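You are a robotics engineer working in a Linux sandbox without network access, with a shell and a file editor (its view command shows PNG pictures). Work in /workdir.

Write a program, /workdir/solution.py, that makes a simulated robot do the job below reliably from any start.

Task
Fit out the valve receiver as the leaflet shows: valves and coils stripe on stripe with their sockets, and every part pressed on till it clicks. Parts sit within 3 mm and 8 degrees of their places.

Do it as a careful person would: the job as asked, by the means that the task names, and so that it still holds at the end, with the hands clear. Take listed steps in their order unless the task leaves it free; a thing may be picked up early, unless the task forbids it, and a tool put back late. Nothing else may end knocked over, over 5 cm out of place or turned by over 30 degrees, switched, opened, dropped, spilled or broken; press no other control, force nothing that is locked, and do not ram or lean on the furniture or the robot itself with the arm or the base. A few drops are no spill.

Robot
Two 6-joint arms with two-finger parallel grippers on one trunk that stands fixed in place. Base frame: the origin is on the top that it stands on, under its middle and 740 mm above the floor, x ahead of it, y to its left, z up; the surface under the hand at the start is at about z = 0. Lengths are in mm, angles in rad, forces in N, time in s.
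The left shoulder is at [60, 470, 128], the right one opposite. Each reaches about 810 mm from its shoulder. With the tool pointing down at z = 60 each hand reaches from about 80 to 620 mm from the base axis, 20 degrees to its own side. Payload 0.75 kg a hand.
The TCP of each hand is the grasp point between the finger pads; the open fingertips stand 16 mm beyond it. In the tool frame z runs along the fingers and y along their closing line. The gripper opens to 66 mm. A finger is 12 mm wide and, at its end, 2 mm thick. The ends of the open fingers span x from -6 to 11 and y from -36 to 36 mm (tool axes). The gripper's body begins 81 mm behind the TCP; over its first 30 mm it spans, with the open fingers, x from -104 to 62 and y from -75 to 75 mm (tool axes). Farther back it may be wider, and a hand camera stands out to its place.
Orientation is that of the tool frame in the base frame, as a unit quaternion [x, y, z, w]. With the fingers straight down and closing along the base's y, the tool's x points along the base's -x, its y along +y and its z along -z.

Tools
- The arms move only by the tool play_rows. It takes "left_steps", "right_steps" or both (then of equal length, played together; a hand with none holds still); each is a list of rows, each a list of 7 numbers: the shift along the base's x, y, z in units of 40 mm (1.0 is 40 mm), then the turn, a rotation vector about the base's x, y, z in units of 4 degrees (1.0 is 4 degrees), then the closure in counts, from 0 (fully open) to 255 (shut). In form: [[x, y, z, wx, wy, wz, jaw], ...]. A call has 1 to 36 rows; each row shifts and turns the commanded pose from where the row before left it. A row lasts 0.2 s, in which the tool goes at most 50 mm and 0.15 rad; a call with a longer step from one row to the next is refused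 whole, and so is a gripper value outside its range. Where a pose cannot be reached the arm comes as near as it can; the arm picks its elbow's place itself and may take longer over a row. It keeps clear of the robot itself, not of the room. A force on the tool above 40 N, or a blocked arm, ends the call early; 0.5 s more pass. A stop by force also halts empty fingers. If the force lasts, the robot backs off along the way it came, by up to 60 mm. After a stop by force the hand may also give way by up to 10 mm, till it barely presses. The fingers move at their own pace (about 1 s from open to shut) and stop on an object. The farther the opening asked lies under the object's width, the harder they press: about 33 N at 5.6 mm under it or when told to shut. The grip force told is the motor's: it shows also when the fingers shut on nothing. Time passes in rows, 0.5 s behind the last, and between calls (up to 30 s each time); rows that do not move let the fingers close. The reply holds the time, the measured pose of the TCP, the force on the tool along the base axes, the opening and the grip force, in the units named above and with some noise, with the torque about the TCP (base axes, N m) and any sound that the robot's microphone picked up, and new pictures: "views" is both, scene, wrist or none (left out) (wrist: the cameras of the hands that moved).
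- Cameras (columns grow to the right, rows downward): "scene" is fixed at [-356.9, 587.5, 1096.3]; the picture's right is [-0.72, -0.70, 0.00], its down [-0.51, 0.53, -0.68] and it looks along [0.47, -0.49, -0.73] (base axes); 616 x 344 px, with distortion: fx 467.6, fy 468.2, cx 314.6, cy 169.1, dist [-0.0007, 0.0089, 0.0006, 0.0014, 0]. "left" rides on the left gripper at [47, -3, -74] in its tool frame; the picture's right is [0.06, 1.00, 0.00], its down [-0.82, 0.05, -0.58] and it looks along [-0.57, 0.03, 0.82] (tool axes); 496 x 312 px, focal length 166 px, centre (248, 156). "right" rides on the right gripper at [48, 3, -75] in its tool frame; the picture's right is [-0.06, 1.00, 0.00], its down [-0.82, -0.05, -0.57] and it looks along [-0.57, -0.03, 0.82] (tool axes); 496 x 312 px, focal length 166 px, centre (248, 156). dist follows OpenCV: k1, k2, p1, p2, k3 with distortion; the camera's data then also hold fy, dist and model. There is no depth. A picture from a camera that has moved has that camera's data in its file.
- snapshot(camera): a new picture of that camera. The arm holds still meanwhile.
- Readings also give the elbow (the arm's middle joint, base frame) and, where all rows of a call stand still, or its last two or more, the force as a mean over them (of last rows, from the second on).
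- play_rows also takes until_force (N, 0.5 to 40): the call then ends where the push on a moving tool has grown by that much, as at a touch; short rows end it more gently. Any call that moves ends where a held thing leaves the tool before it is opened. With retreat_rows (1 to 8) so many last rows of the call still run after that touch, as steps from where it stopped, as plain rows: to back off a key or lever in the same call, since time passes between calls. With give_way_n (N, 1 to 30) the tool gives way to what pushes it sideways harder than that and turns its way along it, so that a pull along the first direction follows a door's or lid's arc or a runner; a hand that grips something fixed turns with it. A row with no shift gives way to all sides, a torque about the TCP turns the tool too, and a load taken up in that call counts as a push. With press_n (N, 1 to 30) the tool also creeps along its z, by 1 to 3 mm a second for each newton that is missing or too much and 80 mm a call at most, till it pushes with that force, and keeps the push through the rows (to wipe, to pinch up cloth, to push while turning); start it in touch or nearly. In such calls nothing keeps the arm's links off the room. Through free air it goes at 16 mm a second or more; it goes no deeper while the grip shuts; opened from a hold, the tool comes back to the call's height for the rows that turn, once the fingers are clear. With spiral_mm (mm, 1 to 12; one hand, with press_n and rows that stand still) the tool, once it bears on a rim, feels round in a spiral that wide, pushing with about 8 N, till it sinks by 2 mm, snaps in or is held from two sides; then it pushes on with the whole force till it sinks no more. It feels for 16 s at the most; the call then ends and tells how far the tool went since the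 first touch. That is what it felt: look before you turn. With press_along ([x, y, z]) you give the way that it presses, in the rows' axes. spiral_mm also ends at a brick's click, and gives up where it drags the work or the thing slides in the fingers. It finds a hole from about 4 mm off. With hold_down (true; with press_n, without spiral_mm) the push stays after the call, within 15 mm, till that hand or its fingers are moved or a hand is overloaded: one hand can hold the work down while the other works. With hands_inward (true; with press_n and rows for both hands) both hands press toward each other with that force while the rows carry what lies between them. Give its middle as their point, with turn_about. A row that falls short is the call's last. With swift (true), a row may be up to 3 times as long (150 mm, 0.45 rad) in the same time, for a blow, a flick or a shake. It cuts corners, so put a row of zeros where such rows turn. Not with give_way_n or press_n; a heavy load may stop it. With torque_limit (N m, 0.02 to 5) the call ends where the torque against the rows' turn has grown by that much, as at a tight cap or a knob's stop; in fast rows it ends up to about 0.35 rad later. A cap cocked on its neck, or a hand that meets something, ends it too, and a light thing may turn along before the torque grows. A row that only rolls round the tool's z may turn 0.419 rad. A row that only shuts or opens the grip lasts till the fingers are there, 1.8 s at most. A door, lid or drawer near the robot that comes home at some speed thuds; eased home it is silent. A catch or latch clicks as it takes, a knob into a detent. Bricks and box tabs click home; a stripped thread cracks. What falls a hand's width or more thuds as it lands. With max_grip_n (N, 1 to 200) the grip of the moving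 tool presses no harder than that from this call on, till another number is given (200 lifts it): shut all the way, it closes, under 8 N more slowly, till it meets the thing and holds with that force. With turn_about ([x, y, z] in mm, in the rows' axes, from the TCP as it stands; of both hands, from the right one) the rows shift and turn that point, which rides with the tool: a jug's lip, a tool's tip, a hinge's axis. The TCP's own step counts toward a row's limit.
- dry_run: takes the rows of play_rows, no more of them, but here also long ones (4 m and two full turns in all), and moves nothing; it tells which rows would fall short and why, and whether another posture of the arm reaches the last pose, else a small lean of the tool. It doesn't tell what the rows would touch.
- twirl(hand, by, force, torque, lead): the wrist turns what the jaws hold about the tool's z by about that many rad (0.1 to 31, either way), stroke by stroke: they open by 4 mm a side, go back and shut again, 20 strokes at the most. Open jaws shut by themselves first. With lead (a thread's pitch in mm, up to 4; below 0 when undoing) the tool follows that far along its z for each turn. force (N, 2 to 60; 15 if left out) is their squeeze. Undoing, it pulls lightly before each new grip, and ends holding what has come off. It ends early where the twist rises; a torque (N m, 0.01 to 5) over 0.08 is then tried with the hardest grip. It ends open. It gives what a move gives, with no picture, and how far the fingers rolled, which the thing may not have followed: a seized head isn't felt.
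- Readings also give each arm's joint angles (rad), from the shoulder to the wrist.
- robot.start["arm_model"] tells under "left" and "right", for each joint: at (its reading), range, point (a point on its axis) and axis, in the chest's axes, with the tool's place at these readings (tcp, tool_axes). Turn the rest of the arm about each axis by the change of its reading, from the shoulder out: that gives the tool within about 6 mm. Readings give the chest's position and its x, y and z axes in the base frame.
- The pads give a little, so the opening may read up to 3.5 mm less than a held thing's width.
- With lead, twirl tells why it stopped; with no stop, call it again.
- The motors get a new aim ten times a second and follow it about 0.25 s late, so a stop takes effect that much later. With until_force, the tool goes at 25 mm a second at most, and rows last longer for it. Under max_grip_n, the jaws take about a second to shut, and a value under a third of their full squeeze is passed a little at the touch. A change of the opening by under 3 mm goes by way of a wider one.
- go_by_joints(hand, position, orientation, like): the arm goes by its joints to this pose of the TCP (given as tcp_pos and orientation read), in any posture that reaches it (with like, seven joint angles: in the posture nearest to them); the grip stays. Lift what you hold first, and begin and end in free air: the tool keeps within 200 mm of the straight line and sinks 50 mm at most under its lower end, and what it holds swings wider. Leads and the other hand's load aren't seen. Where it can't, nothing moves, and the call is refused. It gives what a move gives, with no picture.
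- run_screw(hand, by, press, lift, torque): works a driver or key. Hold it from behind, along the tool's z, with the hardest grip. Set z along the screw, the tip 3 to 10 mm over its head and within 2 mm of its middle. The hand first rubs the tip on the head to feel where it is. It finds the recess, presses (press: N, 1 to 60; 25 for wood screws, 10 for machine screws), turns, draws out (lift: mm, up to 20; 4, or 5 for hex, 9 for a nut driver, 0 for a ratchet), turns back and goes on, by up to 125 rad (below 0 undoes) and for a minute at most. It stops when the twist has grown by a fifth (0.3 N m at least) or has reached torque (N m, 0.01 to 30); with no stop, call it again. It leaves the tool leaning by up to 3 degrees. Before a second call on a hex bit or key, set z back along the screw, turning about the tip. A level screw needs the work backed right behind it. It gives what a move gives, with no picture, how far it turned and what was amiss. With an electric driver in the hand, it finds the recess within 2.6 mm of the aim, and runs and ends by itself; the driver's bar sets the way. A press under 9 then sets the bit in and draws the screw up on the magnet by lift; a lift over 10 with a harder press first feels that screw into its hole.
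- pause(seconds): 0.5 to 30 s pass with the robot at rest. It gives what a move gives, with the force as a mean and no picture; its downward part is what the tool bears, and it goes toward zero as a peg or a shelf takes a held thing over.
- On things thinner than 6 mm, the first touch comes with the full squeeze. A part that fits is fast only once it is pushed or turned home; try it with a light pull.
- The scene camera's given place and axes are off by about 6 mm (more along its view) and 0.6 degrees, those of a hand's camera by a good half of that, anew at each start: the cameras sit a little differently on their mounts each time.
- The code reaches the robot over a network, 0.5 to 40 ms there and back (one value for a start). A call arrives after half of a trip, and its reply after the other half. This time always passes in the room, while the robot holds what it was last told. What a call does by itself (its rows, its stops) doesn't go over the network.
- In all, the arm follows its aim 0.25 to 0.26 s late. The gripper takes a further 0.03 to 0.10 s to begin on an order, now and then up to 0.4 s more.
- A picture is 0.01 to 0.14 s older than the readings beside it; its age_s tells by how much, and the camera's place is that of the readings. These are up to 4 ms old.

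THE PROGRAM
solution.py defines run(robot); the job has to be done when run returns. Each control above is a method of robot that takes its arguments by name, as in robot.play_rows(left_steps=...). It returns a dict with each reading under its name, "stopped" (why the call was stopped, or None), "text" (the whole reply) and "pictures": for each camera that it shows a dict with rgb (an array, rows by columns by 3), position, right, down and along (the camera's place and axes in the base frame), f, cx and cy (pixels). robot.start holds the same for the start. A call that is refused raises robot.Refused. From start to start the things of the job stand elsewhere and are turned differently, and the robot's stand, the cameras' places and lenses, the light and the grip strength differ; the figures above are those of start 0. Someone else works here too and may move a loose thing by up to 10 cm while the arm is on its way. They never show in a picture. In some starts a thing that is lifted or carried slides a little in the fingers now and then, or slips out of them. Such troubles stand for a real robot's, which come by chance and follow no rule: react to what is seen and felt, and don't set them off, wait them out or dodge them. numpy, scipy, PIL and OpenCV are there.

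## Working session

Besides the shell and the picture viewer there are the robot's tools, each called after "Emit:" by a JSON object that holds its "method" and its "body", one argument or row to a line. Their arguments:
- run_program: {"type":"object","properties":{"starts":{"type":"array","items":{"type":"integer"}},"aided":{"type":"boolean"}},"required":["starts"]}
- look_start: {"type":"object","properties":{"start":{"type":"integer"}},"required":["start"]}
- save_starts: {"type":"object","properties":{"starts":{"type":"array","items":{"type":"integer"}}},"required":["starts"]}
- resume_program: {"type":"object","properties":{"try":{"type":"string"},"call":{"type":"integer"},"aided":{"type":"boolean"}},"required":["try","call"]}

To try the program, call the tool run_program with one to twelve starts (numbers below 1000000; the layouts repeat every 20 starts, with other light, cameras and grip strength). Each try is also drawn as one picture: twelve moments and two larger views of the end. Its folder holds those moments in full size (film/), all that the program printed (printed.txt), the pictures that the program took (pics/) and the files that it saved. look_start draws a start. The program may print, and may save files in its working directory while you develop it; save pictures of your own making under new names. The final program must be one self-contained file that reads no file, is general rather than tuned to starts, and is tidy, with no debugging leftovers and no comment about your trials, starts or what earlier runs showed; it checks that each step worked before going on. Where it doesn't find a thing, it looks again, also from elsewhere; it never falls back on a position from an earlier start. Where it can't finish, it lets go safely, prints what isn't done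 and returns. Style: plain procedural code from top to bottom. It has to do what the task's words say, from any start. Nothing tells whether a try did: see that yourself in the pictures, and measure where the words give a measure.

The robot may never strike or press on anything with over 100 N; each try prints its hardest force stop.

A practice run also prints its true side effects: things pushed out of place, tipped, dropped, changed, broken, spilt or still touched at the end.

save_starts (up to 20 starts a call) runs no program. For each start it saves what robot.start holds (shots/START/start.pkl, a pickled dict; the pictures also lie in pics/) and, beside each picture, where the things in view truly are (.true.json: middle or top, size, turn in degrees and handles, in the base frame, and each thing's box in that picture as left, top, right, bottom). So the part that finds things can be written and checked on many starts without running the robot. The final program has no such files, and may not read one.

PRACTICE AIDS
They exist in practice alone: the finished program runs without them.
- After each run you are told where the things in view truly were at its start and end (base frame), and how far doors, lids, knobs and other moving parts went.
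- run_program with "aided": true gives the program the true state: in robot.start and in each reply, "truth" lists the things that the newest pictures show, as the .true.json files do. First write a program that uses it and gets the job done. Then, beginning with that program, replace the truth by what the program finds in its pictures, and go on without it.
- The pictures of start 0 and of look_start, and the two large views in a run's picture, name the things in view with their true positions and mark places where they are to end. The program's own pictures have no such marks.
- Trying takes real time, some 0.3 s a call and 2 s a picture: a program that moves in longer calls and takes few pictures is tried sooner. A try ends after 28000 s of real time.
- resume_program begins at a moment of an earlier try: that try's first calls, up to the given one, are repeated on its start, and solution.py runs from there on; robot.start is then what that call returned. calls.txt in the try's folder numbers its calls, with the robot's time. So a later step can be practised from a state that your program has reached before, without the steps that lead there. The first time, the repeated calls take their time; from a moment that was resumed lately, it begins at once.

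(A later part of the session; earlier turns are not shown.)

```bash
cd /workdir; cat src/10_geometry.py src/20_things.py
```

```text
"""Fits out the valve receiver: valves, cans, coils, crystals and knobs, in the leaflet's order."""
from types import SimpleNamespace as Record

import cv2
import numpy as np

# ---------------------------------------------------------------- poses

UP = np.array([0.0, 0.0, 1.0])


def pose(rotation=np.eye(3), position=(0, 0, 0)):
    m = np.eye(4)
    m[:3, :3], m[:3, 3] = rotation, position
    return m


def shift(x, y, z):
    return pose(position=(x, y, z))


def turn(vector):
    return cv2.Rodrigues(np.asarray(vector, float))[0]


def turn_vector(rotation):
    sine = np.array([rotation[2, 1] - rotation[1, 2], rotation[0, 2] - rotation[2, 0],
                     rotation[1, 0] - rotation[0, 1]]) / 2
    size, cosine = np.linalg.norm(sine), (np.trace(rotation) - 1) / 2
    if cosine < -0.99:
        return cv2.Rodrigues(np.ascontiguousarray(rotation))[0].ravel()
    return sine * np.arctan2(size, cosine) / max(size, 1e-12)


def rx(a):
    return np.array([[1, 0, 0], [0, np.cos(a), -np.sin(a)], [0, np.sin(a), np.cos(a)]])


def ry(a):
    return np.array([[np.cos(a), 0, np.sin(a)], [0, 1, 0], [-np.sin(a), 0, np.cos(a)]])


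def rz(a):
    return np.array([[np.cos(a), -np.sin(a), 0], [np.sin(a), np.cos(a), 0], [0, 0, 1]])


def inverse(m):
    return pose(m[:3, :3].T, -m[:3, :3].T @ m[:3, 3])


def apply(m, points):
    return np.asarray(points) @ m[:3, :3].T + m[:3, 3]


def nudged(m, step):
    """m turned about its own origin by step[:3] and shifted by step[3:], in the outer axes."""
    return pose(turn(step[:3]) @ m[:3, :3], m[:3, 3] + step[3:])


def difference(a, b):
    """The step for which nudged(b, step) is a."""
    return np.r_[turn_vector(a[:3, :3] @ b[:3, :3].T), a[:3, 3] - b[:3, 3]]


def raised(m, height):
    return shift(0, 0, height) @ m


def unit(v):
    return v / np.maximum(np.linalg.norm(v, axis=-1, keepdims=True), 1e-12)


def wrap(a):
    return (a + np.pi) % (2 * np.pi) - np.pi


def leaning(heading, lean, roll=0.0):
    """Tool axes: fingers down, then leant towards the heading with the camera underneath (degrees)."""
    return rz(np.radians(heading)) @ ry(np.pi - np.radians(lean)) @ rz(np.radians(roll))


# ---------------------------------------------------------------- solids

GLASS = (115, 120, 118)


def box(x0, x1, y0, y1, z0, z1, side=(0, 0, 0), top=None):
    return Record(round=False, pose=shift((x0 + x1) / 2, (y0 + y1) / 2, (z0 + z1) / 2),
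                  size=np.array([x1 - x0, y1 - y0, z1 - z0]) / 2, side=side, top=top or side)


def cone(x, y, z0, z1, r0, r1, side=(0, 0, 0), top=None):
    return Record(round=True, pose=shift(x, y, z0), size=np.array([z1 - z0, r0, r1], float),
                  side=side, top=top or side)


def placed(m, solids):
    return [Record(round=s.round, pose=m @ s.pose, size=s.size, side=s.side, top=s.top) for s in solids]


def bounds(s):
    """Middle and radius of a ball round the solid."""
    if s.round:
        return s.pose[:3, 3] + s.pose[:3, 2] * s.size[0] / 2, np.hypot(s.size[0] / 2, s.size[1:].max())
    return s.pose[:3, 3], np.linalg.norm(s.size)


def distance(solids, points, far=40.0):
    """Signed distance of each point from the nearest solid, up to far."""
    best = np.full(len(points), far)
    if not len(points):
        return best
    low, high = points.min(0) - far, points.max(0) + far
    for s in solids:
        middle, radius = bounds(s)
        if (middle + radius < low).any() or (middle - radius > high).any():
            continue
        p = (points - s.pose[:3, 3]) @ s.pose[:3, :3]
        if s.round:
            height, r0, r1 = s.size
            radius = r0 + (r1 - r0) * np.clip(p[:, 2] / height, 0, 1)
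            out = np.stack([np.hypot(p[:, 0], p[:, 1]) - radius, np.abs(p[:, 2] - height / 2) - height / 2])
        else:
            out = (np.abs(p) - s.size).T
        best = np.minimum(best, np.sqrt((np.maximum(out, 0) ** 2).sum(0)) + np.minimum(out.max(0), 0))
    return best


def ray_hits(s, origin, rays):
    """Distance along each ray to the solid, and whether it meets an end face."""
    o = (origin - s.pose[:3, 3]) @ s.pose[:3, :3]
    d = rays @ s.pose[:3, :3]
    d = np.where(np.abs(d) < 1e-9, 1e-9, d)
    if not s.round:
        entry = (-np.sign(d) * s.size - o) / d
        near, far = entry.max(1), ((np.sign(d) * s.size - o) / d).min(1)
        return np.where((near < far) & (near > 0), near, np.inf), entry.argmax(1) == 2
    height, r0, r1 = s.size
    slope = (r1 - r0) / height
    radius = r0 + slope * o[2]
    a = d[:, 0] ** 2 + d[:, 1] ** 2 - (slope * d[:, 2]) ** 2
    b = o[0] * d[:, 0] + o[1] * d[:, 1] - radius * slope * d[:, 2]
    root = b * b - a * (o[0] ** 2 + o[1] ** 2 - radius ** 2)
    wall = (-b - np.sqrt(np.maximum(root, 0))) / np.where(np.abs(a) < 1e-12, 1e-12, a)
    z = o[2] + wall * d[:, 2]
    wall = np.where((root > 0) & (z >= 0) & (z <= height) & (wall > 0), wall, np.inf)
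    upward = d[:, 2] > 0
    end = (np.where(upward, 0, height) - o[2]) / d[:, 2]
    inside = np.hypot(o[0] + end * d[:, 0], o[1] + end * d[:, 1]) <= np.where(upward, r0, r1)
    end = np.where(inside & (end > 0), end, np.inf)
    return np.minimum(wall, end), end < wall


def cast(solids, origin, rays):
    """Distance, index and colour of the first opaque solid that each ray meets; glass before it tints the colour."""
    depth, index, colour = np.full(len(rays), np.inf), np.full(len(rays), -1), np.full((len(rays), 3), 110.0)
    glass = depth.copy()
    for i, s in enumerate(solids):
        middle, radius = bounds(s)
        to = middle - origin
        spare = to @ to - radius ** 2
        near = np.nonzero(rays @ to > np.sqrt(spare))[0] if spare > 0 else np.arange(len(rays))
        if len(near) and s.side is GLASS:
            glass[near] = np.minimum(glass[near], ray_hits(s, origin, rays[near])[0])
        elif len(near):
            t, end = ray_hits(s, origin, rays[near])
            first = t < depth[near]
            near = near[first]
            depth[near], index[near] = t[first], i
            colour[near] = np.where(end[first, None], s.top, s.side)
    return depth, index, colour + 0.4 * (glass < depth)[:, None] * (GLASS - colour)


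def outline(s, origin, spacing):
    """Points and tangents along the edges of the solid as seen from origin, spacing (rad) apart."""
    o = (origin - s.pose[:3, 3]) @ s.pose[:3, :3]
    step = np.clip(spacing * np.linalg.norm(o), 0.5, 12)
    lines, points, tangents = [], [np.zeros((0, 3))], [np.zeros((0, 3))]
    if s.round:
        height, r0, r1 = s.size
        for z, r in ((0, r0), (height, r1))[int(height < 1):]:
            a = np.linspace(0, 2 * np.pi, int(np.clip(2 * np.pi * r / step, 6, 64)), endpoint=False)
            points.append(np.stack([r * np.cos(a), r * np.sin(a), z + 0 * a], 1))
            tangents.append(np.stack([-np.sin(a), np.cos(a), 0 * a], 1))
        cosine = (r0 + (r1 - r0) * o[2] / height) / max(np.hypot(o[0], o[1]), 1e-6)
        for sign in (-1, 1) if abs(cosine) < 1 else ():
            out = rz(np.arctan2(o[1], o[0]) + sign * np.arccos(cosine))[:, 0]
            lines.append((out * r0, out * r1 + UP * height))
    else:
        for along, b, c in ((0, 1, 2), (1, 2, 0), (2, 0, 1)):
            for sb, sc in ((-1, -1), (-1, 1), (1, -1), (1, 1)):
                if o[b] * sb > s.size[b] or o[c] * sc > s.size[c]:
                    middle, half = np.zeros(3), np.eye(3)[along] * s.size[along]
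                    middle[b], middle[c] = sb * s.size[b], sc * s.size[c]
                    lines.append((middle - half, middle + half))
    for a, b in lines:
        count = int(min(np.linalg.norm(b - a) / step, 60))
        if count:
            points.append(a + (np.arange(count)[:, None] + 0.5) / count * (b - a))
            tangents.append(np.tile(unit(b - a), (count, 1)))
    return apply(s.pose, np.vstack(points)), np.vstack(tangents) @ s.pose[:3, :3].T


def skin(s, step):
    """Points spread over the surface of the solid."""
    if s.round:
        height, r0, r1 = s.size
        a = np.linspace(0, 2 * np.pi, 12, endpoint=False)
        rings = [np.stack([r * np.cos(a), r * np.sin(a), t * height + 0 * a], 1)
                 for t in np.linspace(0, 1, int(height / step) + 2) for r in [r0 + (r1 - r0) * t]]
        return apply(s.pose, np.vstack(rings + [[0, 0, 0], [0, 0, height]]))
    grid = np.stack(np.meshgrid(*[np.linspace(-h, h, int(2 * h / step) + 2) for h in s.size]), -1).reshape(-1, 3)
    return apply(s.pose, grid[(np.abs(grid) > s.size - 1e-6).any(1)])


# ---------------------------------------------------------------- the receiver on its work board

BOARD_TOP, DECK, SOCKET_TOP, HOLDER_TOP, RING_TOP = 9.0, 59.0, 74.0, 71.3, 24.0
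SOCKETS = {"V1": (432.6, 53.4), "RED": (432.6, -11.4), "V2": (432.6, -76.2),
           "GREEN": (374.1, 21.0), "OUTPUT": (371.9, -49.8), "RECT": (365.8, -120.7)}
HOLDERS = {"BLUE": (311.2, -23.6), "YELLOW": (311.2, -80.3)}
SHAFTS = {"GAIN": (315.3, 49.3), "TUNE": (315.3, -165.3)}
RINGS = [(368.6, 128.3), (368.6, 194.1), (368.6, -252.3), (368.6, -319.1), (472.7, -250.2), (472.7, -316.9)]
SLOTS = [(272.6, -319.3), (272.6, -252.5)]
TABLE = [box(-150, 900, -900, 900, -40, 0, (165, 158, 140))]


def receiver():
    """The board with its rings and slots, and the bare chassis."""
    wood, wood_side = (145, 114, 80), (60, 46, 33)
    solids = [box(214, 534, -354, 226, 0, BOARD_TOP, (110, 85, 58), (58, 80, 100)),
              box(285.5, 461.6, -209.5, 81.7, BOARD_TOP, DECK, (54, 60, 61), (98, 103, 99)),
              box(396.8, 456.5, -203.2, -133.5, DECK, 120.5, (25, 25, 25), (42, 42, 42)),
              cone(357.6, -189.4, DECK, 102, 13.2, 13.2, (75, 75, 73), (125, 125, 122)),
              box(216.1, 225.8, -120, -10, BOARD_TOP, BOARD_TOP + 0.2, (185, 185, 175))]
    for x, y in SOCKETS.values():
        solids += [cone(x, y, DECK, SOCKET_TOP, 17.5, 17.5, (32, 21, 16), (70, 48, 40)),
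                   cone(x, y, SOCKET_TOP, SOCKET_TOP + 0.1, 4, 4, (10, 8, 8)),
                   cone(x - 14.1, y, SOCKET_TOP, SOCKET_TOP + 0.2, 2.2, 2.2, (190, 185, 175)),
                   box(x - 17.9, x - 17, y - 1.6, y + 1.6, DECK + 1.5, SOCKET_TOP - 1.2, (140, 138, 130))]
    for (x, y), label in zip(HOLDERS.values(), ((48, 66, 115), (165, 128, 45))):
        solids += [box(x - 7.6, x + 7.6, y - 15.1, y + 15.1, DECK, HOLDER_TOP, (105, 100, 90), (215, 212, 197)),
                   box(x - 17, x - 11.4, y - 15, y + 15, DECK, DECK + 0.2, label)]
    for x, y in SHAFTS.values():
        solids += [cone(x, y, DECK, DECK + 4.3, 6.4, 6.4, (55, 46, 27), (110, 86, 40)),
                   cone(x, y, DECK + 4.3, DECK + 20.7, 3, 3, (72, 68, 60), (135, 135, 133))]
    for x, y in RINGS:
        solids += [cone(x, y, BOARD_TOP, RING_TOP, 15.1, 15.1, wood_side, wood),
                   cone(x, y, RING_TOP, RING_TOP + 0.1, 11.4, 11.4, (45, 41, 35))]
    for x, y in SLOTS:
        solids += [box(x + d - 3.4, x + d + 3.4, y - 15.1, y + 15.1, BOARD_TOP, 20.2, wood_side, wood)
                   for d in (-5.4, 5.4)]
    return solids


RECEIVER = receiver()


# ---------------------------------------------------------------- the parts: foot at the origin, stripe towards -y

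BLACK, STEEL, WHITE, COPPER = (32, 31, 30), (140, 140, 138), (200, 200, 190), (125, 62, 22)


def lathe(profile, side, top=None):
    return [cone(0, 0, z0, z1, r0, r1, side, top) for (z0, r0), (z1, r1) in zip(profile, profile[1:]) if z1 > z0]


def octal_base(radius, top, colour):
    pins = [cone(8.7 * np.cos(a), 8.7 * np.sin(a), 2, 13, 1.1, 1.1, (105, 105, 103))
            for a in np.radians(np.arange(22.5, 360, 45))]
    return lathe([(13, radius), (top, radius)], colour) + lathe([(0.5, 3.8), (13, 3.8)], colour) + pins


def new_kind(name, solids, hull, stripe=None):
    length = max(apply(s.pose, [0, 0, s.size[0] if s.round else s.size[2]])[2] for s in hull)
    return Record(name=name, solids=solids, hull=hull, length=length, stripe=stripe,
                  points=np.vstack([skin(s, 12) for s in hull]))


def small_valve():
    bulb = [(30, 14), (70, 14), (74, 12.8)]
    solids = (octal_base(15, 30, BLACK) + lathe(bulb, GLASS) + lathe([(40, 6), (66, 6)], (45, 45, 47))
              + lathe([(74, 12.8), (79, 9), (82, 3.5)], (75, 77, 78)))
    return new_kind("small valve", solids, lathe([(0, 10), (13, 10), (13, 15), (72, 14), (82, 7)], BLACK), 15)


def tall_valve():
    bulb = [(31, 15.5), (66, 22.5), (78, 20), (90, 15), (102, 14.5)]
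    solids = (octal_base(16.5, 31, (95, 48, 36)) + lathe(bulb, GLASS) + lathe([(38, 6.5), (80, 6.5)], (45, 45, 47))
              + lathe([(102, 14.5), (109, 10.5), (112, 5)], (85, 87, 88)))
    hull = lathe([(0, 10), (13, 10), (13, 16.5), (33, 16.5)] + bulb[1:] + [(112, 8)], BLACK)
    return new_kind("tall valve", solids, hull, 16.5)


def metal_valve():
    body = [(30, 16), (33.5, 16), (33.5, 13), (81, 13), (84, 11)]
    return new_kind("black metal valve", octal_base(15.15, 30, BLACK) + lathe(body, BLACK),
                    lathe([(0, 10), (13, 10), (13, 15), (30, 15)] + body, BLACK), 15)


def coil(name, colour, winding):
    solids = (octal_base(15, 30, colour) + lathe([(30, 14.6), (77, 14.6), (77, 16.5), (80, 16.5)], colour)
              + lathe([(z, 15) for z in winding], COPPER))
    return new_kind(name, solids, lathe([(0, 10), (13, 10), (13, 15), (77, 15), (77, 16.5), (80, 16.5)], BLACK), 15)


def crystal(name, colour):
    solids = [box(-10.5, 10.5, -5, 5, 9, 39, colour), box(-8, 8, -5.1, 5.1, 15.5, 35.5, (165, 165, 165))]
    solids += [cone(x, 0, 0, 9, 0.9, 0.9, (165, 165, 160)) for x in (-6.2, 6.2)]
    return new_kind(name, solids, [solids[0], box(-7, 7, -2, 2, 0, 9)])


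def can():
    solids = lathe([(0, 21), (91.5, 21), (93, 19.5)], (125, 125, 125))
    return new_kind("screening can", solids, solids)


def knob():
    body = lathe([(0, 15), (17, 14.7), (21, 12.3)], BLACK)
    return new_kind("fluted knob", body + lathe([(21, 8.5), (21.2, 8.5)], STEEL), body)


KINDS = {kind.name: kind for kind in (
    small_valve(), can(), coil("green coil", (30, 95, 48), (36, 46)), coil("red coil", (160, 42, 38), (38, 56)),
    metal_valve(), tall_valve(), crystal("yellow crystal", (165, 128, 35)), crystal("blue crystal", (35, 52, 120)),
    knob())}
```

```bash
cd /workdir; cat src/30_arms.py src/50_travel.py
```

```text
# ---------------------------------------------------------------- arms

SHOULDERS = {"left": np.array([60.0, 470, 128]), "right": np.array([60.0, -470, 128])}
UPPER_ARM, FOREARM, HAND_LENGTH = np.array([59.55, 0, 300]), 300.0, 199.75
JOINT_LOW = np.array([-2.6, -1.7, 0.42, -2.9, 0.3, -2.95])
JOINT_HIGH = np.array([2.6, 1.17, 2.75, 2.9, 2.13, 2.95])
JOINT_PLAY = np.array([0.004, 0.014, 0.009, 0.004, 0.0045, 0.0045])
FULL_OPENING = 66.0
HAND_BODY = [box(-32, 30, -75, 75, -116, -81), box(34, 62, -14, 14, -97, -71),
             box(-110, -58, -22, 22, -146, -97), box(-38, 38, -38, 38, -215, -116)]
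BODY_POINTS = np.vstack([skin(s, 22) for s in HAND_BODY])
# cross-sections of a finger: z, x from and to, y from and to beyond half the opening
FINGER = np.array([[16, -3, 10, 0, 2.5], [8, -6, 11, 0.7, 5.5], [0, -8, 13, 1.5, 9], [-12, -12, 15, 2.7, 14],
                   [-26, -16, 18, 4, 19.5], [-39, -21, 21, 5.5, 25], [-48, -25, 27, 6.5, 27],
                   [-58, -25, 25, 7.5, 28], [-70, -23, 21, 8, 28]])
FINGER_POINTS = np.array([(x, y, z) for z, x0, x1, y0, y1 in FINGER for x in (x0, (x0 + x1) / 2, x1)
                          for y in (y0, y1)])

robot = None
world = Record(reading=None, hands={}, parts=[])


def forward(side, q):
    rotation = rz(q[0]) @ ry(q[1])
    position = SHOULDERS[side] + rotation @ UPPER_ARM
    rotation = rotation @ ry(q[2])
    position = position + rotation[:, 2] * FOREARM
    rotation = rotation @ rz(q[3]) @ ry(q[4]) @ rz(q[5])
    return pose(rotation, position + rotation[:, 2] * HAND_LENGTH)


def solve_joints(side, m):
    """Joint angles (elbow up) for a tool pose, or None if the arm is too short."""
    wrist = m[:3, 3] - HAND_LENGTH * m[:3, 2] - SHOULDERS[side]
    upper, offset = np.linalg.norm(UPPER_ARM), np.arctan2(UPPER_ARM[0], UPPER_ARM[2])
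    cosine = (wrist @ wrist - upper ** 2 - FOREARM ** 2) / (2 * upper * FOREARM)
    if abs(cosine) > 1:
        return None
    bend = np.arccos(cosine)
    waist = np.arctan2(wrist[1], wrist[0])
    shoulder = (np.arctan2(np.hypot(wrist[0], wrist[1]), wrist[2]) - offset
                - np.arctan2(FOREARM * np.sin(bend), upper + FOREARM * cosine))
    w = (rz(waist) @ ry(shoulder + bend + offset)).T @ m[:3, :3]
    return np.array([waist, shoulder, bend + offset, np.arctan2(w[1, 2], w[0, 2]),
                     np.arccos(np.clip(w[2, 2], -1, 1)), np.arctan2(w[2, 1], -w[2, 0])])


def read_pose(side):
    quaternion = unit(np.array(world.reading[side + "_orientation"]))
    half = np.arctan2(np.linalg.norm(quaternion[:3]), quaternion[3])
    return pose(turn(2 * half * unit(quaternion[:3])), world.reading[side + "_tcp_pos"])


def jacobian(side, q):
    """How the tool is nudged by each joint."""
    upper, fore = rz(q[0]) @ ry(q[1]), rz(q[0]) @ ry(q[1] + q[2])
    tip = forward(side, q)
    axes = np.array([UP, upper[:, 1], upper[:, 1], fore[:, 2], (fore @ rz(q[3]))[:, 1], tip[:3, 2]])
    wrist = tip[:3, 3] - HAND_LENGTH * tip[:3, 2]
    points = np.array([SHOULDERS[side]] * 2 + [SHOULDERS[side] + upper @ UPPER_ARM] + [wrist] * 3)
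    return np.vstack([axes.T, np.cross(axes, tip[:3, 3] - points).T])


def read_joints(hand):
    """The joint angles, refined by the more exact reading of the tool's position."""
    q = np.array(world.reading[hand.side + "_joint angles"])[[0, 1, 3, 4, 5, 6]]
    if hand.side == "left":
        q = q * [-1, 1, 1, -1, 1, -1]
    weight = np.array([1, 1, 1, 0.008, 0.008, 0.008])
    slope = jacobian(hand.side, q) * weight[:, None]
    miss = difference(read_pose(hand.side), forward(hand.side, q)) * weight
    return q + np.linalg.solve(slope.T @ slope + np.eye(6), slope.T @ miss)


def opening(hand):
    return world.reading[hand.side + "_gripper_width"]


def base_error(hand, errors):
    return nudged(shift(*SHOULDERS[hand.side]), errors[6:12]) @ shift(*-SHOULDERS[hand.side])


def tool_at(hand, q, errors=None):
    """Where the tool truly is at these readings. errors: of the joints, the arm's base and the camera's mount."""
    errors = hand.errors if errors is None else errors
    return base_error(hand, errors) @ forward(hand.side, q + errors[:6])


def tool(hand):
    return tool_at(hand, read_joints(hand))


def mount(hand, errors=None):
    return nudged(hand.mount, (hand.errors if errors is None else errors)[12:])


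def joints_for(hand, m, spare=0.0):
    """The readings at which the tool truly is at m, or None if they are not well inside the joints' ranges."""
    q = solve_joints(hand.side, inverse(base_error(hand, hand.errors)) @ m)
    if q is None:
        return None
    q = q - hand.errors[:6]
    return q if (q > JOINT_LOW + spare).all() and (q < JOINT_HIGH - spare).all() else None


def finger_points(width):
    one = FINGER_POINTS + [0, width / 2, 0]
    return np.vstack([one, one * [1, -1, 1]])


def arm_solids(hand, q):
    """Forearm and hand, for the other arm to keep clear of."""
    m = tool_at(hand, q)
    along = rz(q[0]) @ ry(q[1] + q[2])
    forearm = pose(along, m[:3, 3] - HAND_LENGTH * m[:3, 2])
    return (placed(m, HAND_BODY + [box(-25, 27, -60, 60, -81, 16)])
            + placed(forearm, [cone(0, 0, -FOREARM - 40, 30, 42, 42)]))


def forearm_points(hand, q):
    m = tool_at(hand, q)
    along = (rz(q[0]) @ ry(q[1] + q[2]))[:, 2]
    return m[:3, 3] - HAND_LENGTH * m[:3, 2] - np.linspace(0, FOREARM, 7)[:, None] * along


def jaw_count(width):
    return float(np.clip(255 * (1 - width / FULL_OPENING), 0, 255))


def play(hand, rows, **options):
    world.reading = robot.play_rows(**{hand.side + "_steps": rows}, **options)
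    return world.reading


def drive(hand, path, rest=0, **options):
    """Plays a path of joint readings, leading each joint by its play so that friction does not hold it back."""
    q = read_joints(hand)
    for start in range(0, len(path), 32):
        before, slack, rows = q, hand.slack, []
        aim = forward(hand.side, q + slack)
        for target in path[start:start + 32]:
            moving = np.abs(target - q) > 0.0006
            slack = np.where(moving, np.sign(target - q) * JOINT_PLAY, slack)
            q = np.where(moving, target, q)
            step = difference(forward(hand.side, q + slack), aim)
            aim = forward(hand.side, q + slack)
            count = int(max(np.linalg.norm(step[:3]) / 0.148, np.linalg.norm(step[3:]) / 49.5)) + 1
            rows += [[*step[3:] / 40 / count, *np.degrees(step[:3]) / 4 / count, hand.jaw]] * count
        rows += [[0, 0, 0, 0, 0, 0, hand.jaw]] * rest * (start + 32 >= len(path))
        for first in range(0, len(rows), 36):
            if play(hand, rows[first:first + 36], **options)["stopped"]:
                break
        reached = read_joints(hand)
        hand.slack = np.where(np.abs(reached - before) > 0.03, slack,
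                              np.clip(slack + q - reached, -1.2 * JOINT_PLAY, 1.2 * JOINT_PLAY))
        if world.reading["stopped"]:
            return False
        q = reached
    return True


def line_path(hand, start, goal, step=25.0):
    """Joint readings along a straight line of the tool, or None if the arm cannot follow it."""
    change = difference(goal, start)
    count = int(max(np.linalg.norm(change[3:]) / step, np.linalg.norm(change[:3]) / (0.004 * step))) + 1
    path = [joints_for(hand, nudged(start, change * i / count)) for i in range(1, count + 1)]
    if any(q is None for q in path) or any(np.abs(a - b).max() > 0.6 for a, b in zip(path, path[1:])):
        return None
    return path


def joint_path(hand, start, goal):
    poses = [forward(hand.side, start + (goal - start) * t) for t in np.linspace(0, 1, 7)]
    steps = np.array([difference(a, b) for a, b in zip(poses, poses[1:])])
    count = int(6 * max(np.linalg.norm(steps[:, :3], axis=1).max() / 0.13,
                        np.linalg.norm(steps[:, 3:], axis=1).max() / 42)) + 1
    return [start + (goal - start) * i / count for i in range(1, count + 1)]


def nudge(hand, steps, **options):
    """Plays steps of the tool, each a turn and a shift in the base's axes."""
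    return play(hand, [[*step[3:] / 40, *np.degrees(step[:3]) / 4, hand.jaw] for step in steps], **options)


def outward(hand):
    return unit((read_pose(hand.side)[:3, 3] - SHOULDERS[hand.side]) * [1, 1, 0])


def swoop(hand, goal, height=24.0, sway=5.0):
    """Rises and comes down again on goal. Coming the same way each time, the joints' friction repeats itself."""
    change = difference(goal, tool(hand))
    rise, aside = np.r_[0, 0, 0, UP * height], np.r_[0, 0, 0, np.cross(UP, outward(hand)) * sway]
    count = int(max(np.linalg.norm(change[:3]) / 0.12, np.linalg.norm(change[3:]) / 30)) + 1
    nudge(hand, [rise] + [(change + aside) / count] * count + [-aside - rise / 4] + [-rise / 4] * 3 + [0 * rise])


def set_opening(hand, width, **options):
    hand.jaw = jaw_count(width)
    play(hand, [[0, 0, 0, 0, 0, 0, hand.jaw]] * 2, **options)


# ---------------------------------------------------------------- moving clear of things

def other_hand(hand):
    return world.hands["left" if hand.side == "right" else "right"]


def clearance(hand, q, solids, width, load=None):
    """Least distance of hand, forearm and load (points in the tool's frame) from the solids."""
    m = tool_at(hand, q)
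    points = np.vstack([BODY_POINTS, finger_points(width)] + ([load] if load is not None else []))
    gaps = distance(solids, np.vstack([apply(m, points), forearm_points(hand, q)]), 80.0)
    return min(gaps[:-7].min(), gaps[-7:].min() - 42)


def load_points(hand):
    return None if hand.held is None else apply(hand.grip, hand.held.kind.points)


def route(hand, goal, solids, margin=18.0):
    """A path of joint readings to goal that keeps clear of the solids, lifting the arm as little as needed."""
    start, width, load = read_joints(hand), opening(hand), load_points(hand)
    ends = [(tool_at(hand, q)[:3, 3], clearance(hand, q, solids, width, load)) for q in (start, goal)]

    def free(a, b):
        count = 2 * len(joint_path(hand, a, b))
        for t in sorted(np.arange(1, count + 1) / count, key=lambda t: abs(t - 0.5)):
            q = a + (b - a) * t
            here = tool_at(hand, q)[:3, 3]
            need = min([margin] + [gap - 2 + 0.1 * np.linalg.norm(here - end) for end, gap in ends])
            if clearance(hand, q, solids, width, load) < need:
                return False
        return True

    def lifted(q):
        m, found = tool_at(hand, q), [(0, q)]
        for height in (30, 70, 120):
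            for option in (joints_for(hand, raised(m, height)), q - [0, height / 500, 0, 0, 0, 0]):
                if option is not None and np.abs(option - q).max() < 1 and free(q, option):
                    found.append((height, option))
                    break
        folded = q + [0, -0.45, 0.2, 0, 0, 0]
        return found + ([(200, folded)] if free(q, folded) else [])

    if free(start, goal):
        return joint_path(hand, start, goal)
    pairs = [(up + down, a, b) for up, a in lifted(start) for down, b in lifted(goal)]
    for _, a, b in sorted(pairs, key=lambda pair: pair[0])[1:]:
        if free(a, b):
            legs = [(start, a), (a, b), (b, goal)]
            return [q for leg in legs if leg[0] is not leg[1] for q in joint_path(hand, *leg)]
    return None
```

```bash
cd /workdir; cat src/40_cameras.py src/45_fitting.py
```

```text
# ---------------------------------------------------------------- pictures and edges

FOCAL, CENTRE, WIDTH, HEIGHT = 166.0, np.array([247.5, 155.5]), 496, 312
# straight stretches of the outline of the finger on the +y side, with the finger to their one side
FINGER_RIM = np.array([[[0.4, 0, 15.5], [7.2, 0.1, 15.7]], [[8.9, 3.2, 13.9], [15.3, 15.5, -16.4]],
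                       [[24.8, 10.5, -44], [26, 23.4, -44.1]], [[-22, 5.9, -43.4], [-2.1, 0.3, 12.7]],
                       [[10.3, 6.1, -41.9], [8.7, 5.8, -34.9]], [[17.8, 7.4, -51.3], [10.8, 6.8, -43.8]],
                       [[3.5, 7.4, -56.3], [14.9, 7.6, -56.1]]])


def project(camera, points):
    p = (np.asarray(points) - camera[:3, 3]) @ camera[:3, :3]
    return p[..., :2] / np.maximum(p[..., 2:], 1e-3) * FOCAL + CENTRE


def rays_of(camera, pixels):
    return unit(np.concatenate([(pixels - CENTRE) / FOCAL, np.ones(pixels.shape[:-1] + (1,))], -1) @ camera[:3, :3].T)


def log_colour(rgb):
    return np.log(np.asarray(rgb, np.float32) + 20)


def sample(image, pixels):
    flat = np.clip(pixels, -9, 9999).astype(np.float32).reshape(-1, 2)
    if not len(flat):
        return np.zeros(pixels.shape[:-1] + image.shape[2:], image.dtype)
    grid = np.vstack([flat, np.zeros((-len(flat) % 256, 2), np.float32)]).reshape(-1, 256, 2)
    values = cv2.remap(image, grid, None, cv2.INTER_LINEAR, borderMode=cv2.BORDER_REPLICATE)
    return values.reshape((-1,) + image.shape[2:])[:len(flat)].reshape(pixels.shape[:-1] + image.shape[2:])


def finger_mask(camera_mount, width, margin=3):
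    """1 where the picture shows a finger, and along the picture's border."""
    mask = np.zeros((HEIGHT, WIDTH), np.uint8)
    corners = np.array([[(x, y + width / 2, z) for x in (x0, x1) for y in (y0, y1)] for z, x0, x1, y0, y1 in FINGER])
    corners[0, :, 0] += [2, 2, -1, -1]
    corners[1:3, :, 0] += [2, 2, -1, -1]
    for sign in (-1, 1):
        for pair in zip(corners, corners[1:]):
            pixels = np.clip(project(camera_mount, np.vstack(pair) * [1, sign, 1]), -3000, 3000)
            cv2.fillConvexPoly(mask, cv2.convexHull(np.rint(pixels).astype(np.int32)), 1)
    mask = cv2.dilate(mask, np.ones((2 * margin + 1,) * 2))
    mask[:2] = mask[-2:] = mask[:, :2] = mask[:, -2:] = 1
    return mask.astype(np.float32)


def model_edges(own, others, camera, mask, spacing=3.0):
    """The visible edge points of own: place, normal in the picture, colour step and which solid."""
    origin = camera[:3, 3]
    pieces = [outline(s, origin, spacing / FOCAL) for s in own]
    points, tangents = np.vstack([p[0] for p in pieces]), np.vstack([p[1] for p in pieces])
    owner = np.concatenate([np.full(len(p[0]), i) for i, p in enumerate(pieces)])
    pixels = project(camera, points)
    keep = ((points - origin) @ camera[:3, 2] > 15) & (sample(mask, pixels) < 0.1)
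    points, tangents, owner, pixels = points[keep], tangents[keep], owner[keep], pixels[keep]
    normals = unit(project(camera, points + 0.1 * tangents) - pixels)[:, ::-1] * [-1, 1]
    depth, index, colour = cast(own + others, origin,
                                rays_of(camera, np.vstack([pixels, pixels - 0.8 * normals, pixels + 0.8 * normals])))
    index, colour = index.reshape(3, -1), colour.reshape(3, -1, 3)
    steps = log_colour(colour[2]) - log_colour(colour[1])
    clear = np.array([s.side is GLASS for s in own])[owner]
    keep = ((depth[:len(points)] > np.linalg.norm(points - origin, axis=1) - 1)
            & (np.linalg.norm(steps, axis=1) > 0.1) & np.where(clear, index[1] == index[2], (index[1:] == owner).any(0)))
    return Record(points=points[keep], normals=normals[keep], steps=steps[keep], owner=owner[keep])


def find_edges(image, pixels, normals, steps, reach):
    """Offset along each normal to the best edge with the expected colour step, and a weight for it."""
    offsets = np.arange(-reach - 2, reach + 2.01, 0.5)
    profile = sample(image, pixels[:, None] + offsets[None, :, None] * normals[:, None])
    logs, size = log_colour(profile), np.linalg.norm(steps, axis=1)
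    wanted, offsets = steps / size[:, None], offsets[2:-2]
    contrast = logs[:, 4:] - logs[:, :-4]
    along = np.einsum("nsk,nk->ns", contrast, wanted)
    fit = along - 0.5 * np.sqrt(np.maximum((contrast ** 2).sum(2) - along ** 2, 0))
    slope = np.einsum("nsk,nk->ns", profile[:, 3:-1] - profile[:, 1:-3], wanted)
    peak = (slope[:, 1:-1] >= slope[:, :-2]) & (slope[:, 1:-1] > slope[:, 2:])
    score = peak * np.minimum(fit[:, 1:-1] / (0.55 * size[:, None]), 1.2) * np.exp(-(offsets[1:-1] / reach) ** 2)
    i, k = np.arange(len(pixels)), score.argmax(1) + 1
    a, b, c = slope[i, k - 1], slope[i, k], slope[i, k + 1]
    found = offsets[k] + 0.5 * np.clip(0.5 * (a - c) / np.minimum(a - 2 * b + c, -1e-6), -1, 1)
    return found, np.clip(fit[i, k] / (0.35 * size), 0, 1) * (score.max(1) > 0) * (fit[i, k] > 0.06)


def edge_motion(camera, points, normals, pivot):
    """How far each edge point moves along its normal when it is nudged about the pivot."""
    p = (points - camera[:3, 3]) @ camera[:3, :3]
    slope = np.c_[normals, -(normals * p[:, :2]).sum(1) / p[:, 2]] * FOCAL / p[:, 2:] @ camera[:3, :3].T
    return np.c_[np.cross(points - pivot, slope), slope]


def robust_step(motion, found, weight, reach, stiffness, strain):
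    """The step that best explains the edge offsets, against a spring that is already strained."""
    step = np.zeros(motion.shape[1])
    for _ in range(4):
        trust = weight / (1 + ((found - motion @ step) / (0.3 * reach)) ** 2) ** 2
        information = motion.T @ (motion * trust[:, None])
        step = np.linalg.solve(information + stiffness, motion.T @ (trust * found) - stiffness @ strain)
    return step, trust, information


def coarse_turn(image, pixels, edges, reach):
    """The turn of the camera, up to reach degrees, that lays the most model edges on edges of the picture."""
    soft = cv2.GaussianBlur(log_colour(image), (0, 0), 1.2)
    gradient = np.dstack([cv2.Sobel(soft, -1, 1, 0), cv2.Sobel(soft, -1, 0, 1)]) / 8
    some = slice(None, None, len(pixels) // 300 + 1)
    steps, normals = edges.steps[some], edges.normals[some]
    wanted = (np.c_[steps * normals[:, :1], steps * normals[:, 1:]] / (0.2 * (steps ** 2).sum(1))[:, None])
    rays = rays_of(np.eye(4), pixels[some])
    pans = np.radians(np.arange(-reach, reach + 0.01, 0.7))
    best = (-1, None)
    for roll in np.radians(np.arange(-reach, reach + 0.01, 1.5)):
        turns = np.array([turn((a, b, roll)) for a in pans for b in pans])
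        spots = np.rint(project(np.eye(4), np.einsum("rij,nj->rni", turns, rays))).astype(int)
        seen = gradient[np.clip(spots[..., 1], 0, HEIGHT - 1), np.clip(spots[..., 0], 0, WIDTH - 1)]
        scores = np.clip(np.einsum("rnk,nk->rn", seen, wanted.astype(np.float32)), -0.3, 1).mean(1)
        best = max(best, (scores.max(), turns[scores.argmax()].T), key=lambda pair: pair[0])
    return best[1]


# ---------------------------------------------------------------- calibration

def new_hand(side):
    picture = robot.start["pictures"][side]
    camera = pose(turn(turn_vector(np.c_[picture["right"], picture["down"], picture["along"]])), picture["position"])
    spread = np.r_[np.radians([1.0, 1.0, 1.0, 3.0, 2.0, 4.0]), np.radians([0.8, 0.8, 0.1]), [4, 4, 4],
                   np.radians([0.4, 0.4, 0.4]), [4, 3, 4]]
    return Record(side=side, mount=inverse(read_pose(side)) @ camera, errors=np.zeros(18),
                  covariance=np.diag(spread ** 2), slack=np.zeros(6), jaw=0.0, held=None)


def learn(hand, sensitivity, innovation, noise):
    """One Kalman update of the hand's errors."""
    gain = hand.covariance @ sensitivity.T @ np.linalg.inv(sensitivity @ hand.covariance @ sensitivity.T + noise)
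    hand.errors = hand.errors + gain @ innovation
    hand.covariance = (np.eye(18) - gain @ sensitivity) @ hand.covariance


def calibrate_mount(hand, rgb):
    """Finds how the camera sits on the hand from the outline of the open fingers."""
    image = rgb.astype(np.float32)
    along = FINGER_RIM[:, 1] - FINGER_RIM[:, 0]
    points = (FINGER_RIM[:, :1] + np.linspace(0, 1, 12)[:, None] * along[:, None]).reshape(-1, 3)
    points, along = points + [0, FULL_OPENING / 2, 0], np.repeat(along, 12, 0)
    points, along = np.vstack([points, points * [1, -1, 1]]), np.vstack([along, along * [-1, 1, -1]])
    stiffness, fits = np.diag([1e4] * 3 + [0.05] * 3), []
    for start in [(0, 0, 0)] + [tuple(7 * sign * axis) for axis in np.eye(3) for sign in (-1, 1)]:
        camera = shift(*start) @ hand.mount
        for reach in (20, 14, 9, 6, 4, 2):
            pixels = project(camera, points)
            normals = unit(project(camera, points + 0.01 * along) - pixels)[:, ::-1] * [1, -1]
            found, weight = find_edges(image, pixels, normals, np.full((len(points), 3), 0.7), reach)
            weight = weight * ((pixels > 2) & (pixels < [WIDTH - 3, HEIGHT - 3])).all(1)
            step, trust, information = robust_step(-edge_motion(camera, points, normals, camera[:3, 3]), found,
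                                                   weight, reach, stiffness, difference(camera, hand.mount))
            camera = nudged(camera, step)
        fits.append((trust.mean(), camera, information))
    quality, camera, information = max(fits, key=lambda fit: fit[0])
    if quality > 0.35:
        noise = 3 * np.linalg.inv(information + stiffness) + np.diag([0.002] * 3 + [0.3] * 3) ** 2
        learn(hand, np.eye(18)[12:], difference(camera, mount(hand)), noise)
    return quality


def locate_camera(hand, rgb, solids):
    """The view of this picture, with the camera's pose fitted to the receiver; the hand learns from the fit."""
    q = read_joints(hand)
    expected = tool_at(hand, q) @ mount(hand)
    sensitivity = np.stack([difference(tool_at(hand, q, e) @ mount(hand, e), expected) / 1e-4
                            for e in hand.errors + 1e-4 * np.eye(18)], 1)
    scatter = np.diag([0.002] * 3 + [0.6] * 3) ** 2
    doubt = sensitivity @ hand.covariance @ sensitivity.T + scatter
    view = Record(rgb=rgb, image=rgb.astype(np.float32), camera=expected, hand=hand, quality=0.0, width=opening(hand),
                  mount=mount(hand), mask=finger_mask(mount(hand), opening(hand)))
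    mask = view.mask
    if hand.held is not None:
        mask = mask.copy()
        pixels = project(mount(hand), apply(hand.grip, hand.held.kind.points))
        hull = cv2.convexHull(np.rint(np.clip(pixels, -3000, 3000)).astype(np.int32))
        cv2.fillConvexPoly(mask, hull, 1)
        cv2.polylines(mask, [hull], True, 1, 9)
    camera, stiffness = expected, np.linalg.inv(2 * doubt)
    edges = model_edges(RECEIVER, solids + TABLE, camera, mask)
    if len(edges.points) < 60:
        return view
    blur = np.degrees(np.sqrt(np.diag(doubt)[:3].max() + np.diag(doubt)[3:].max() / 200 ** 2))
    reaches = (3, 2, 1.5)
    if blur > 0.5:
        camera = camera @ pose(coarse_turn(view.image, project(camera, edges.points), edges, min(9, 1 + 2.5 * blur)))
        reaches = (6, 5, 4, 3, 2, 1.5)
    for reach in reaches:
        if reach in (6, 4):
            edges = model_edges(RECEIVER, solids + TABLE, camera, mask)
        found, weight = find_edges(view.image, project(camera, edges.points), edges.normals, edges.steps, reach)
        step, trust, information = robust_step(-edge_motion(camera, edges.points, edges.normals, camera[:3, 3]),
                                               found, weight, reach, stiffness, difference(camera, expected))
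        camera = nudged(camera, step)
    view.quality = trust.mean() if len(trust) else 0.0
    if view.quality > 0.25 and trust.sum() > 40:
        view.camera = camera
        learn(hand, sensitivity, difference(camera, expected), scatter + 4 * np.linalg.inv(information + stiffness))
        view.mount = mount(hand)
    return view


# ---------------------------------------------------------------- fitting parts to pictures

def stripe_solid(kind):
    return box(-1.7, 1.7, -kind.stripe - 0.4, -kind.stripe + 1, 14.5, 28.5, WHITE)


def fit_solids(solids, start, views, others, stiffness, reaches, in_hand=False):
    """Lays the solids' edges on those of the views. Returns their pose, the share of edges found, and its weight."""
    m = start
    for reach in reaches:
        motions, offsets, weights = [], [], []
        for view in views:
            frame = view.camera @ inverse(view.mount) if in_hand else np.eye(4)
            edges = model_edges(placed(frame @ m, solids), others, view.camera, view.mask, 2.0)
            found, weight = find_edges(view.image, project(view.camera, edges.points), edges.normals, edges.steps,
                                       reach)
            motions.append(edge_motion(inverse(frame) @ view.camera, apply(inverse(frame), edges.points),
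                                       edges.normals, m[:3, 3]))
            offsets.append(found)
            weights.append(weight)
        step, trust, information = robust_step(np.vstack(motions), np.concatenate(offsets), np.concatenate(weights),
                                               reach, stiffness, difference(m, start))
        m = nudged(m, step)
    return m, trust.sum() / (len(trust) + 10), information
```

```bash
cd /workdir; cat dev/aid.py dev/exp3.py dev/build.py dev/logger.py dev/vw.py
```

```text
SIZES={'small valve':(15,82),'tall valve':(21,112),'black metal valve':(16,84),'red coil':(16.5,80),'green coil':(16.5,80),'blue crystal':(10,39),'yellow crystal':(10,39),'screening can':(21,93),'fluted knob':(15,21)}
ROOM=[box(180,380,310,490,0,105),box(180,440,-640,-400,0,90),cone(0,0,0,900,60,60)]+placed(pose(ry(np.radians(20)),(555,-60,0)),[box(0,40,-240,260,0,285)])
TRUTH={}
def note_truth():
    for t in world.reading.get('truth',[]) or []:
        if t['name'] in SIZES:
            c=np.array(t['centre']);k=[k for k in TRUTH if k[0]==t['name'] and (t['name'] not in('small valve','screening can','fluted knob') or np.linalg.norm(TRUTH[k]['centre']-c)<35)]
            TRUTH[k[0] if k else (t['name'],len(TRUTH))]=dict(t,centre=c)
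def tpose(t):
    R=rz(np.radians(t['yaw']))@rx(np.radians(t['tilt']));return pose(R,t['centre']-R[:,2]*SIZES[t['name']][1]/2)
def tsolids(skip=None):
    out=[]
    for t in TRUTH.values():
        if t is skip or any(h.held and h.held.kind.name==t['name'] and np.linalg.norm(tool(h)[:3,3]-t['centre'])<120 for h in world.hands.values()): continue
        r,l=SIZES[t['name']];c=t['centre']
        out+=[cone(c[0],c[1],0,c[2]+l/2,r,r)] if t['tilt']<35 else [cone(c[0],c[1],0,c[2]+r+3,l/2,l/2)]
    return out
def obst(hand,skip=None):
    o=other_hand(hand);return TABLE+RECEIVER+ROOM+tsolids(skip)+arm_solids(o,read_joints(o))
def go(hand,M,skip=None,**k):
    q=joints_for(hand,M)
    if q is None: print('no ik',M[:3,3]);return False
    p=route(hand,q,obst(hand,skip))
    if p is None: print('no route',M[:3,3]);return False
    ok=drive(hand,p,**k)
    if not ok: print('stopped',world.reading['stopped'])
    return ok
VIEWS=[]
def look(hand,tag=''):
    world.reading={**world.reading,**robot.snapshot(camera=hand.side)};note_truth()
    v=locate_camera(hand,world.reading['pictures'][hand.side]['rgb'],[])
    VIEWS.append(dict(tag=tag,rgb=v.rgb,camera=v.camera,q=v.quality,side=hand.side,mount=mount(hand),width=v.width,n=robot.n,truth=world.reading.get('truth'),tool=tool(hand)))
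    pickle.dump(VIEWS[-1],open('views.pkl','ab'))
    return v
def park(hand):
    s=1 if hand.side=='right' else -1
    return go(hand,pose(leaning(s*10,0),(290,-s*370,260)))
def begin(r,sides=('left','right')):
    global robot
    robot=Log(r);world.reading=r.start;note_truth()
    for h in SHOULDERS:
        hand=world.hands[h]=new_hand(h);calibrate_mount(hand,r.start['pictures'][h]['rgb']);locate_camera(hand,r.start['pictures'][h]['rgb'],[])
    for h in SHOULDERS: park(world.hands[h])
    for h in sides:
        hand=world.hands[h];s=1 if h=='right' else -1
        for az,le,ro,p in((20,0,0,(330,-64-s*170,220)),(50,25,0,(360,-64-s*90,200)),(50,5,-80,(330,-64-s*170,220)),(10,25,0,(300,-64-s*110,190))):
            if go(hand,pose(leaning(s*az,le,s*ro),p)): look(hand,'cal')
        park(hand)
    return world.hands['left'],world.hands['right']
def said():
    t=world.reading['text'].split('\n');keys=('time','left_','right_','chest','left joints','right joints')
    return [x[:70] for x in t if not x.startswith(keys+('stops so','taken'))]
def latest(name,near=None):
    c=[t for t in world.reading.get('truth',[]) or [] if t['name']==name]
    if not c: return None
    t=min(c,key=lambda t:0 if near is None else np.linalg.norm(np.array(t['centre'])-near));return dict(t,centre=np.array(t['centre']))
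def st(hand,name,tag,near=None):
    F=world.reading[hand.side+'_ft_force'];s=said();look(hand,tag);t=latest(name,near)
    print(tag,'t',world.reading['time'],'tcp',tool(hand)[:3,3].round(1),'F',F,'w',opening(hand),t and (t['centre'].tolist(),t['yaw'],t['tilt']),s,flush=True);return t
def line(hand,M,step=25,**k):
    p=line_path(hand,tool(hand),M,step)
    if p is None: print('no line');return False
    return drive(hand,p,**k)
def still(hand,n,**k): return play(hand,[[0]*6+[hand.jaw]]*n,**k)
def drawn(kind): return kind.solids+([stripe_solid(kind)] if kind.stripe else [])
def see_grip(hand,v,wide=False):
    k=hand.held.kind
    hand.grip,q,I=fit_solids(drawn(k),hand.grip,[v],RECEIVER+TABLE,np.diag([3e3,30,300,.02,.3,.02]),(8,6,4,3,2,1.5) if wide else(4,3,2,1.5),True);return q
def rel(hand,goal,tag):
    F=world.reading[hand.side+'_ft_force'];s=said();v=look(hand,tag);q=see_grip(hand,v,True);P=v.camera@inverse(v.mount)@hand.grip;d=difference(P,goal);t=latest(hand.held.kind.name,P[:3,3])
    print('%-9s'%tag,'t',world.reading['time'],'foot',d[3:].round(1),'rot',np.degrees(d[:3]).round(1),'q %.2f %.2f'%(v.quality,q),'F',F,t and (t['centre'].tolist(),t['yaw'],t['tilt']),[x[:150] for x in s],flush=True);return d
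exec(open('/workdir/dev/aid.py').read())
def kin(hand,goal):
    d=difference(tool(hand)@hand.grip,goal);return np.r_[np.degrees(d[:3]),d[3:]]
def show(hand,goal,tag):
    o=outward(hand);B=np.array([o,np.cross(UP,o),UP]);d=kin(hand,goal);r=world.reading
    if 'heard' in r: tag+=' '+r['heard'].upper()
    print(' ',tag,'t',r['time'],(B@d[3:]).round(1),'yaw %.1f'%d[2],'F',(B@r[hand.side+'_ft_force']).round(0),(r['stopped'] or '')[:40],flush=True);return d[5],'heard' in r
def run(r):
    L,R=begin(r,('right',));hand=R;name='black metal valve'
    t=[t for t in TRUTH.values() if t['name']==name][0];P=tpose(t)
    goal=pose(rz(-np.pi/2),(*SOCKETS['RECT'],61))
    G=inverse(goal)@pose(leaning(30,22),(*SOCKETS['RECT'],61+24))@shift(-4,0,-13)
    M=P@G
    go(hand,raised(M,85));line(hand,raised(M,20));swoop(hand,raised(M,10));swoop(hand,M);M=tool(hand)
    set_opening(hand,0);hand.held=Record(kind=KINDS[name]);hand.grip=inverse(M)@P
    line(hand,raised(M,70));see_grip(hand,look(hand),True)
    assert go(hand,raised(goal,60)@G,skip=t);line(hand,raised(goal,30)@G);see_grip(hand,look(hand),True)
    for mode,dyaw in[(m,y) for y in(0,0,5) for m in('spiral','give','own')]:
        print('---',mode,dyaw);aim=shift(0,0,19)@goal@pose(rz(np.radians(dyaw)))
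        for k in range(5):
            swoop(hand,raised(aim,5*(k==0))@inverse(hand.grip))
            if k<2: see_grip(hand,look(hand))
            d=kin(hand,aim)
            if k and np.hypot(*d[3:5])<1 and abs(d[5])<5: break
        z,_=show(hand,goal,'hover%d'%k);o=outward(hand)
        if mode=='spiral':
            still(hand,2,press_n=16,spiral_mm=3,press_along=list(unit(-UP-.25*o)));z,h=show(hand,goal,'a')
            if not h: still(hand,10,press_n=16,press_along=list(unit(-UP-.4*o)));z,h=show(hand,goal,'b')
        if mode=='give':
            for f in(5,16):
                still(hand,12,press_n=f,give_way_n=1,press_along=[0,0,-1]);z,h=show(hand,goal,'f%d'%f)
                if h: break
        if mode=='own':
            nudge(hand,[np.r_[0,0,0,0,0,-(z-7)/3]]*3+[np.zeros(6)]);z,h=show(hand,goal,'a')
            for k in range(4):
                w=np.r_[0,0,.07,o*2.5];dn=np.r_[0,0,0,-UP*1.2-o*.45]
                nudge(hand,[dn+w,dn,dn-2*w,dn,dn+w],turn_about=list(tool(hand)[:3,:3]@hand.grip[:3,3]));z,h=show(hand,goal,'w')
                if h: break
        look(hand,'in');t=latest(name);print('  truth',t and (t['centre'],t['yaw'],t['tilt']))
        for k in range(7):
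            nudge(hand,[np.r_[0,0,0,UP*4+outward(hand)*(1.6 if kin(hand,goal)[5]<6 else 0)]]*2)
            if 'heard' in world.reading: print('  ',world.reading['heard'])
            if kin(hand,goal)[5]>15: break
        else: print('stuck');break
        line(hand,raised(goal,30)@inverse(hand.grip));see_grip(hand,look(hand),True)
    set_opening(hand,50);line(hand,raised(tool(hand),70))
import glob,sys
s=''.join(open(f).read() for f in sorted(glob.glob('/workdir/src/*.py')))
open('/workdir/dev/sol.py','w').write(s)
if len(sys.argv)>1: s+='\n\n'+open('/workdir/dev/logger.py').read()+'\n'+open(sys.argv[1]).read()
open('/workdir/solution.py','w').write(s.rstrip()+'\n')
import pickle,time
np.set_printoptions(precision=2,suppress=True,linewidth=170)
class Log:
    def __init__(s,robot): s.r=robot;s.start=robot.start;s.Refused=robot.Refused;s.f=open('log.pkl','wb');s.n=-1;s.put('start',{},robot.start)
    def put(s,n,k,r): pickle.dump((n,k,dict(r)),s.f);s.f.flush();s.n+=1
    def __getattr__(s,n):
        def f(**k):
            r=getattr(s.r,n)(**k);s.put(n,k,r);return r
        return f
import sys,pickle,numpy as np,cv2
sys.path.insert(0,'/workdir/dev')
def seq(p):
    f=open(p,'rb');L=[]
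    while True:
        try: L.append(pickle.load(f))
        except (EOFError,pickle.UnpicklingError): return L
def views(run): return seq(f'/workdir/runs/{run}/views.pkl')
def montage(ims,cols,path,s=1,labels=None):
    out=[]
    for j,im in enumerate(ims):
        im=cv2.resize(np.ascontiguousarray(im[:,:,::-1]),None,fx=s,fy=s,interpolation=cv2.INTER_CUBIC)
        if labels: cv2.putText(im,str(labels[j]),(3,14),0,0.45,(0,255,255),1)
        out.append(im)
    H=max(o.shape[0] for o in out);W=max(o.shape[1] for o in out)
    out=[cv2.copyMakeBorder(o,0,H-o.shape[0],0,W-o.shape[1],0) for o in out]
    while len(out)%cols: out.append(np.zeros_like(out[0]))
    cv2.imwrite(path,np.vstack([np.hstack(out[i:i+cols]) for i in range(0,len(out),cols)]))
def virtual(v,c,half=60,n=300,up=(0,0,1)):
    """undistorted crop looking at c, half mm wide"""
    cam=v['camera'];o=cam[:3,3];z=np.array(c,float)-o;d=np.linalg.norm(z);z/=d
    u=np.array(up,float)
    if abs(u@z)>.97: u=-cam[:3,1]
    x=np.cross(z,u);x/=np.linalg.norm(x);y=np.cross(z,x)
    g=(np.arange(n)-n/2+.5)*2*half/n
    P=np.array(c)+g[None,:,None]*x+g[:,None,None]*y
    p=(P-o)@cam[:3,:3];uv=(p[...,:2]/np.maximum(p[...,2:],1e-3)*166+[247.5,155.5]).astype(np.float32)
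    return cv2.remap(v['rgb'],uv,None,cv2.INTER_CUBIC),P
def mkview(v):
    from sol import Record,log_colour,finger_mask
    return Record(rgb=v['rgb'],image=v['rgb'].astype(np.float32),camera=v['camera'],mount=v['mount'],mask=finger_mask(v['mount'],v['width']),width=v['width'])
def draw(view,sets,centre,half=50,S=4,gamma=.75):
    """crop about the projected centre with model edges"""
    from sol import model_edges,project
    c=np.rint(project(view.camera,np.array(centre,float)));x0,y0=c-half
    A=np.array([[S,0,-x0*S],[0,S,-y0*S]],float);im=cv2.warpAffine(view.rgb,A,(2*half*S,2*half*S),flags=cv2.INTER_CUBIC)
    im=(255*(im/255.)**gamma).astype(np.uint8)
    for own,others,col in sets:
        e=model_edges(own,others,view.camera,view.mask,2.5)
        for p in project(view.camera,e.points): cv2.circle(im,tuple(int(round(t)) for t in A[:,:2]@p+A[:,2]),1,col,-1)
    return im
def plot(series,title='',w=620,h=200):
    im=np.full((h,w,3),255,np.uint8)
    for k,(y,col) in enumerate(series):
        y=np.asarray(y,float);lo,hi=y.min(),y.max()+1e-9;p=np.c_[np.linspace(8,w-8,len(y)),h-8-(y-lo)/(hi-lo)*(h-30)].astype(np.int32)
        cv2.polylines(im,[p],False,col,1,cv2.LINE_AA);[cv2.circle(im,tuple(map(int,x)),2,col,-1) for x in p];cv2.putText(im,'%.2f..%.2f'%(lo,hi),(90+170*k,14),0,.45,col)
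    cv2.putText(im,title,(3,14),0,.45,(0,0,0));return im
```

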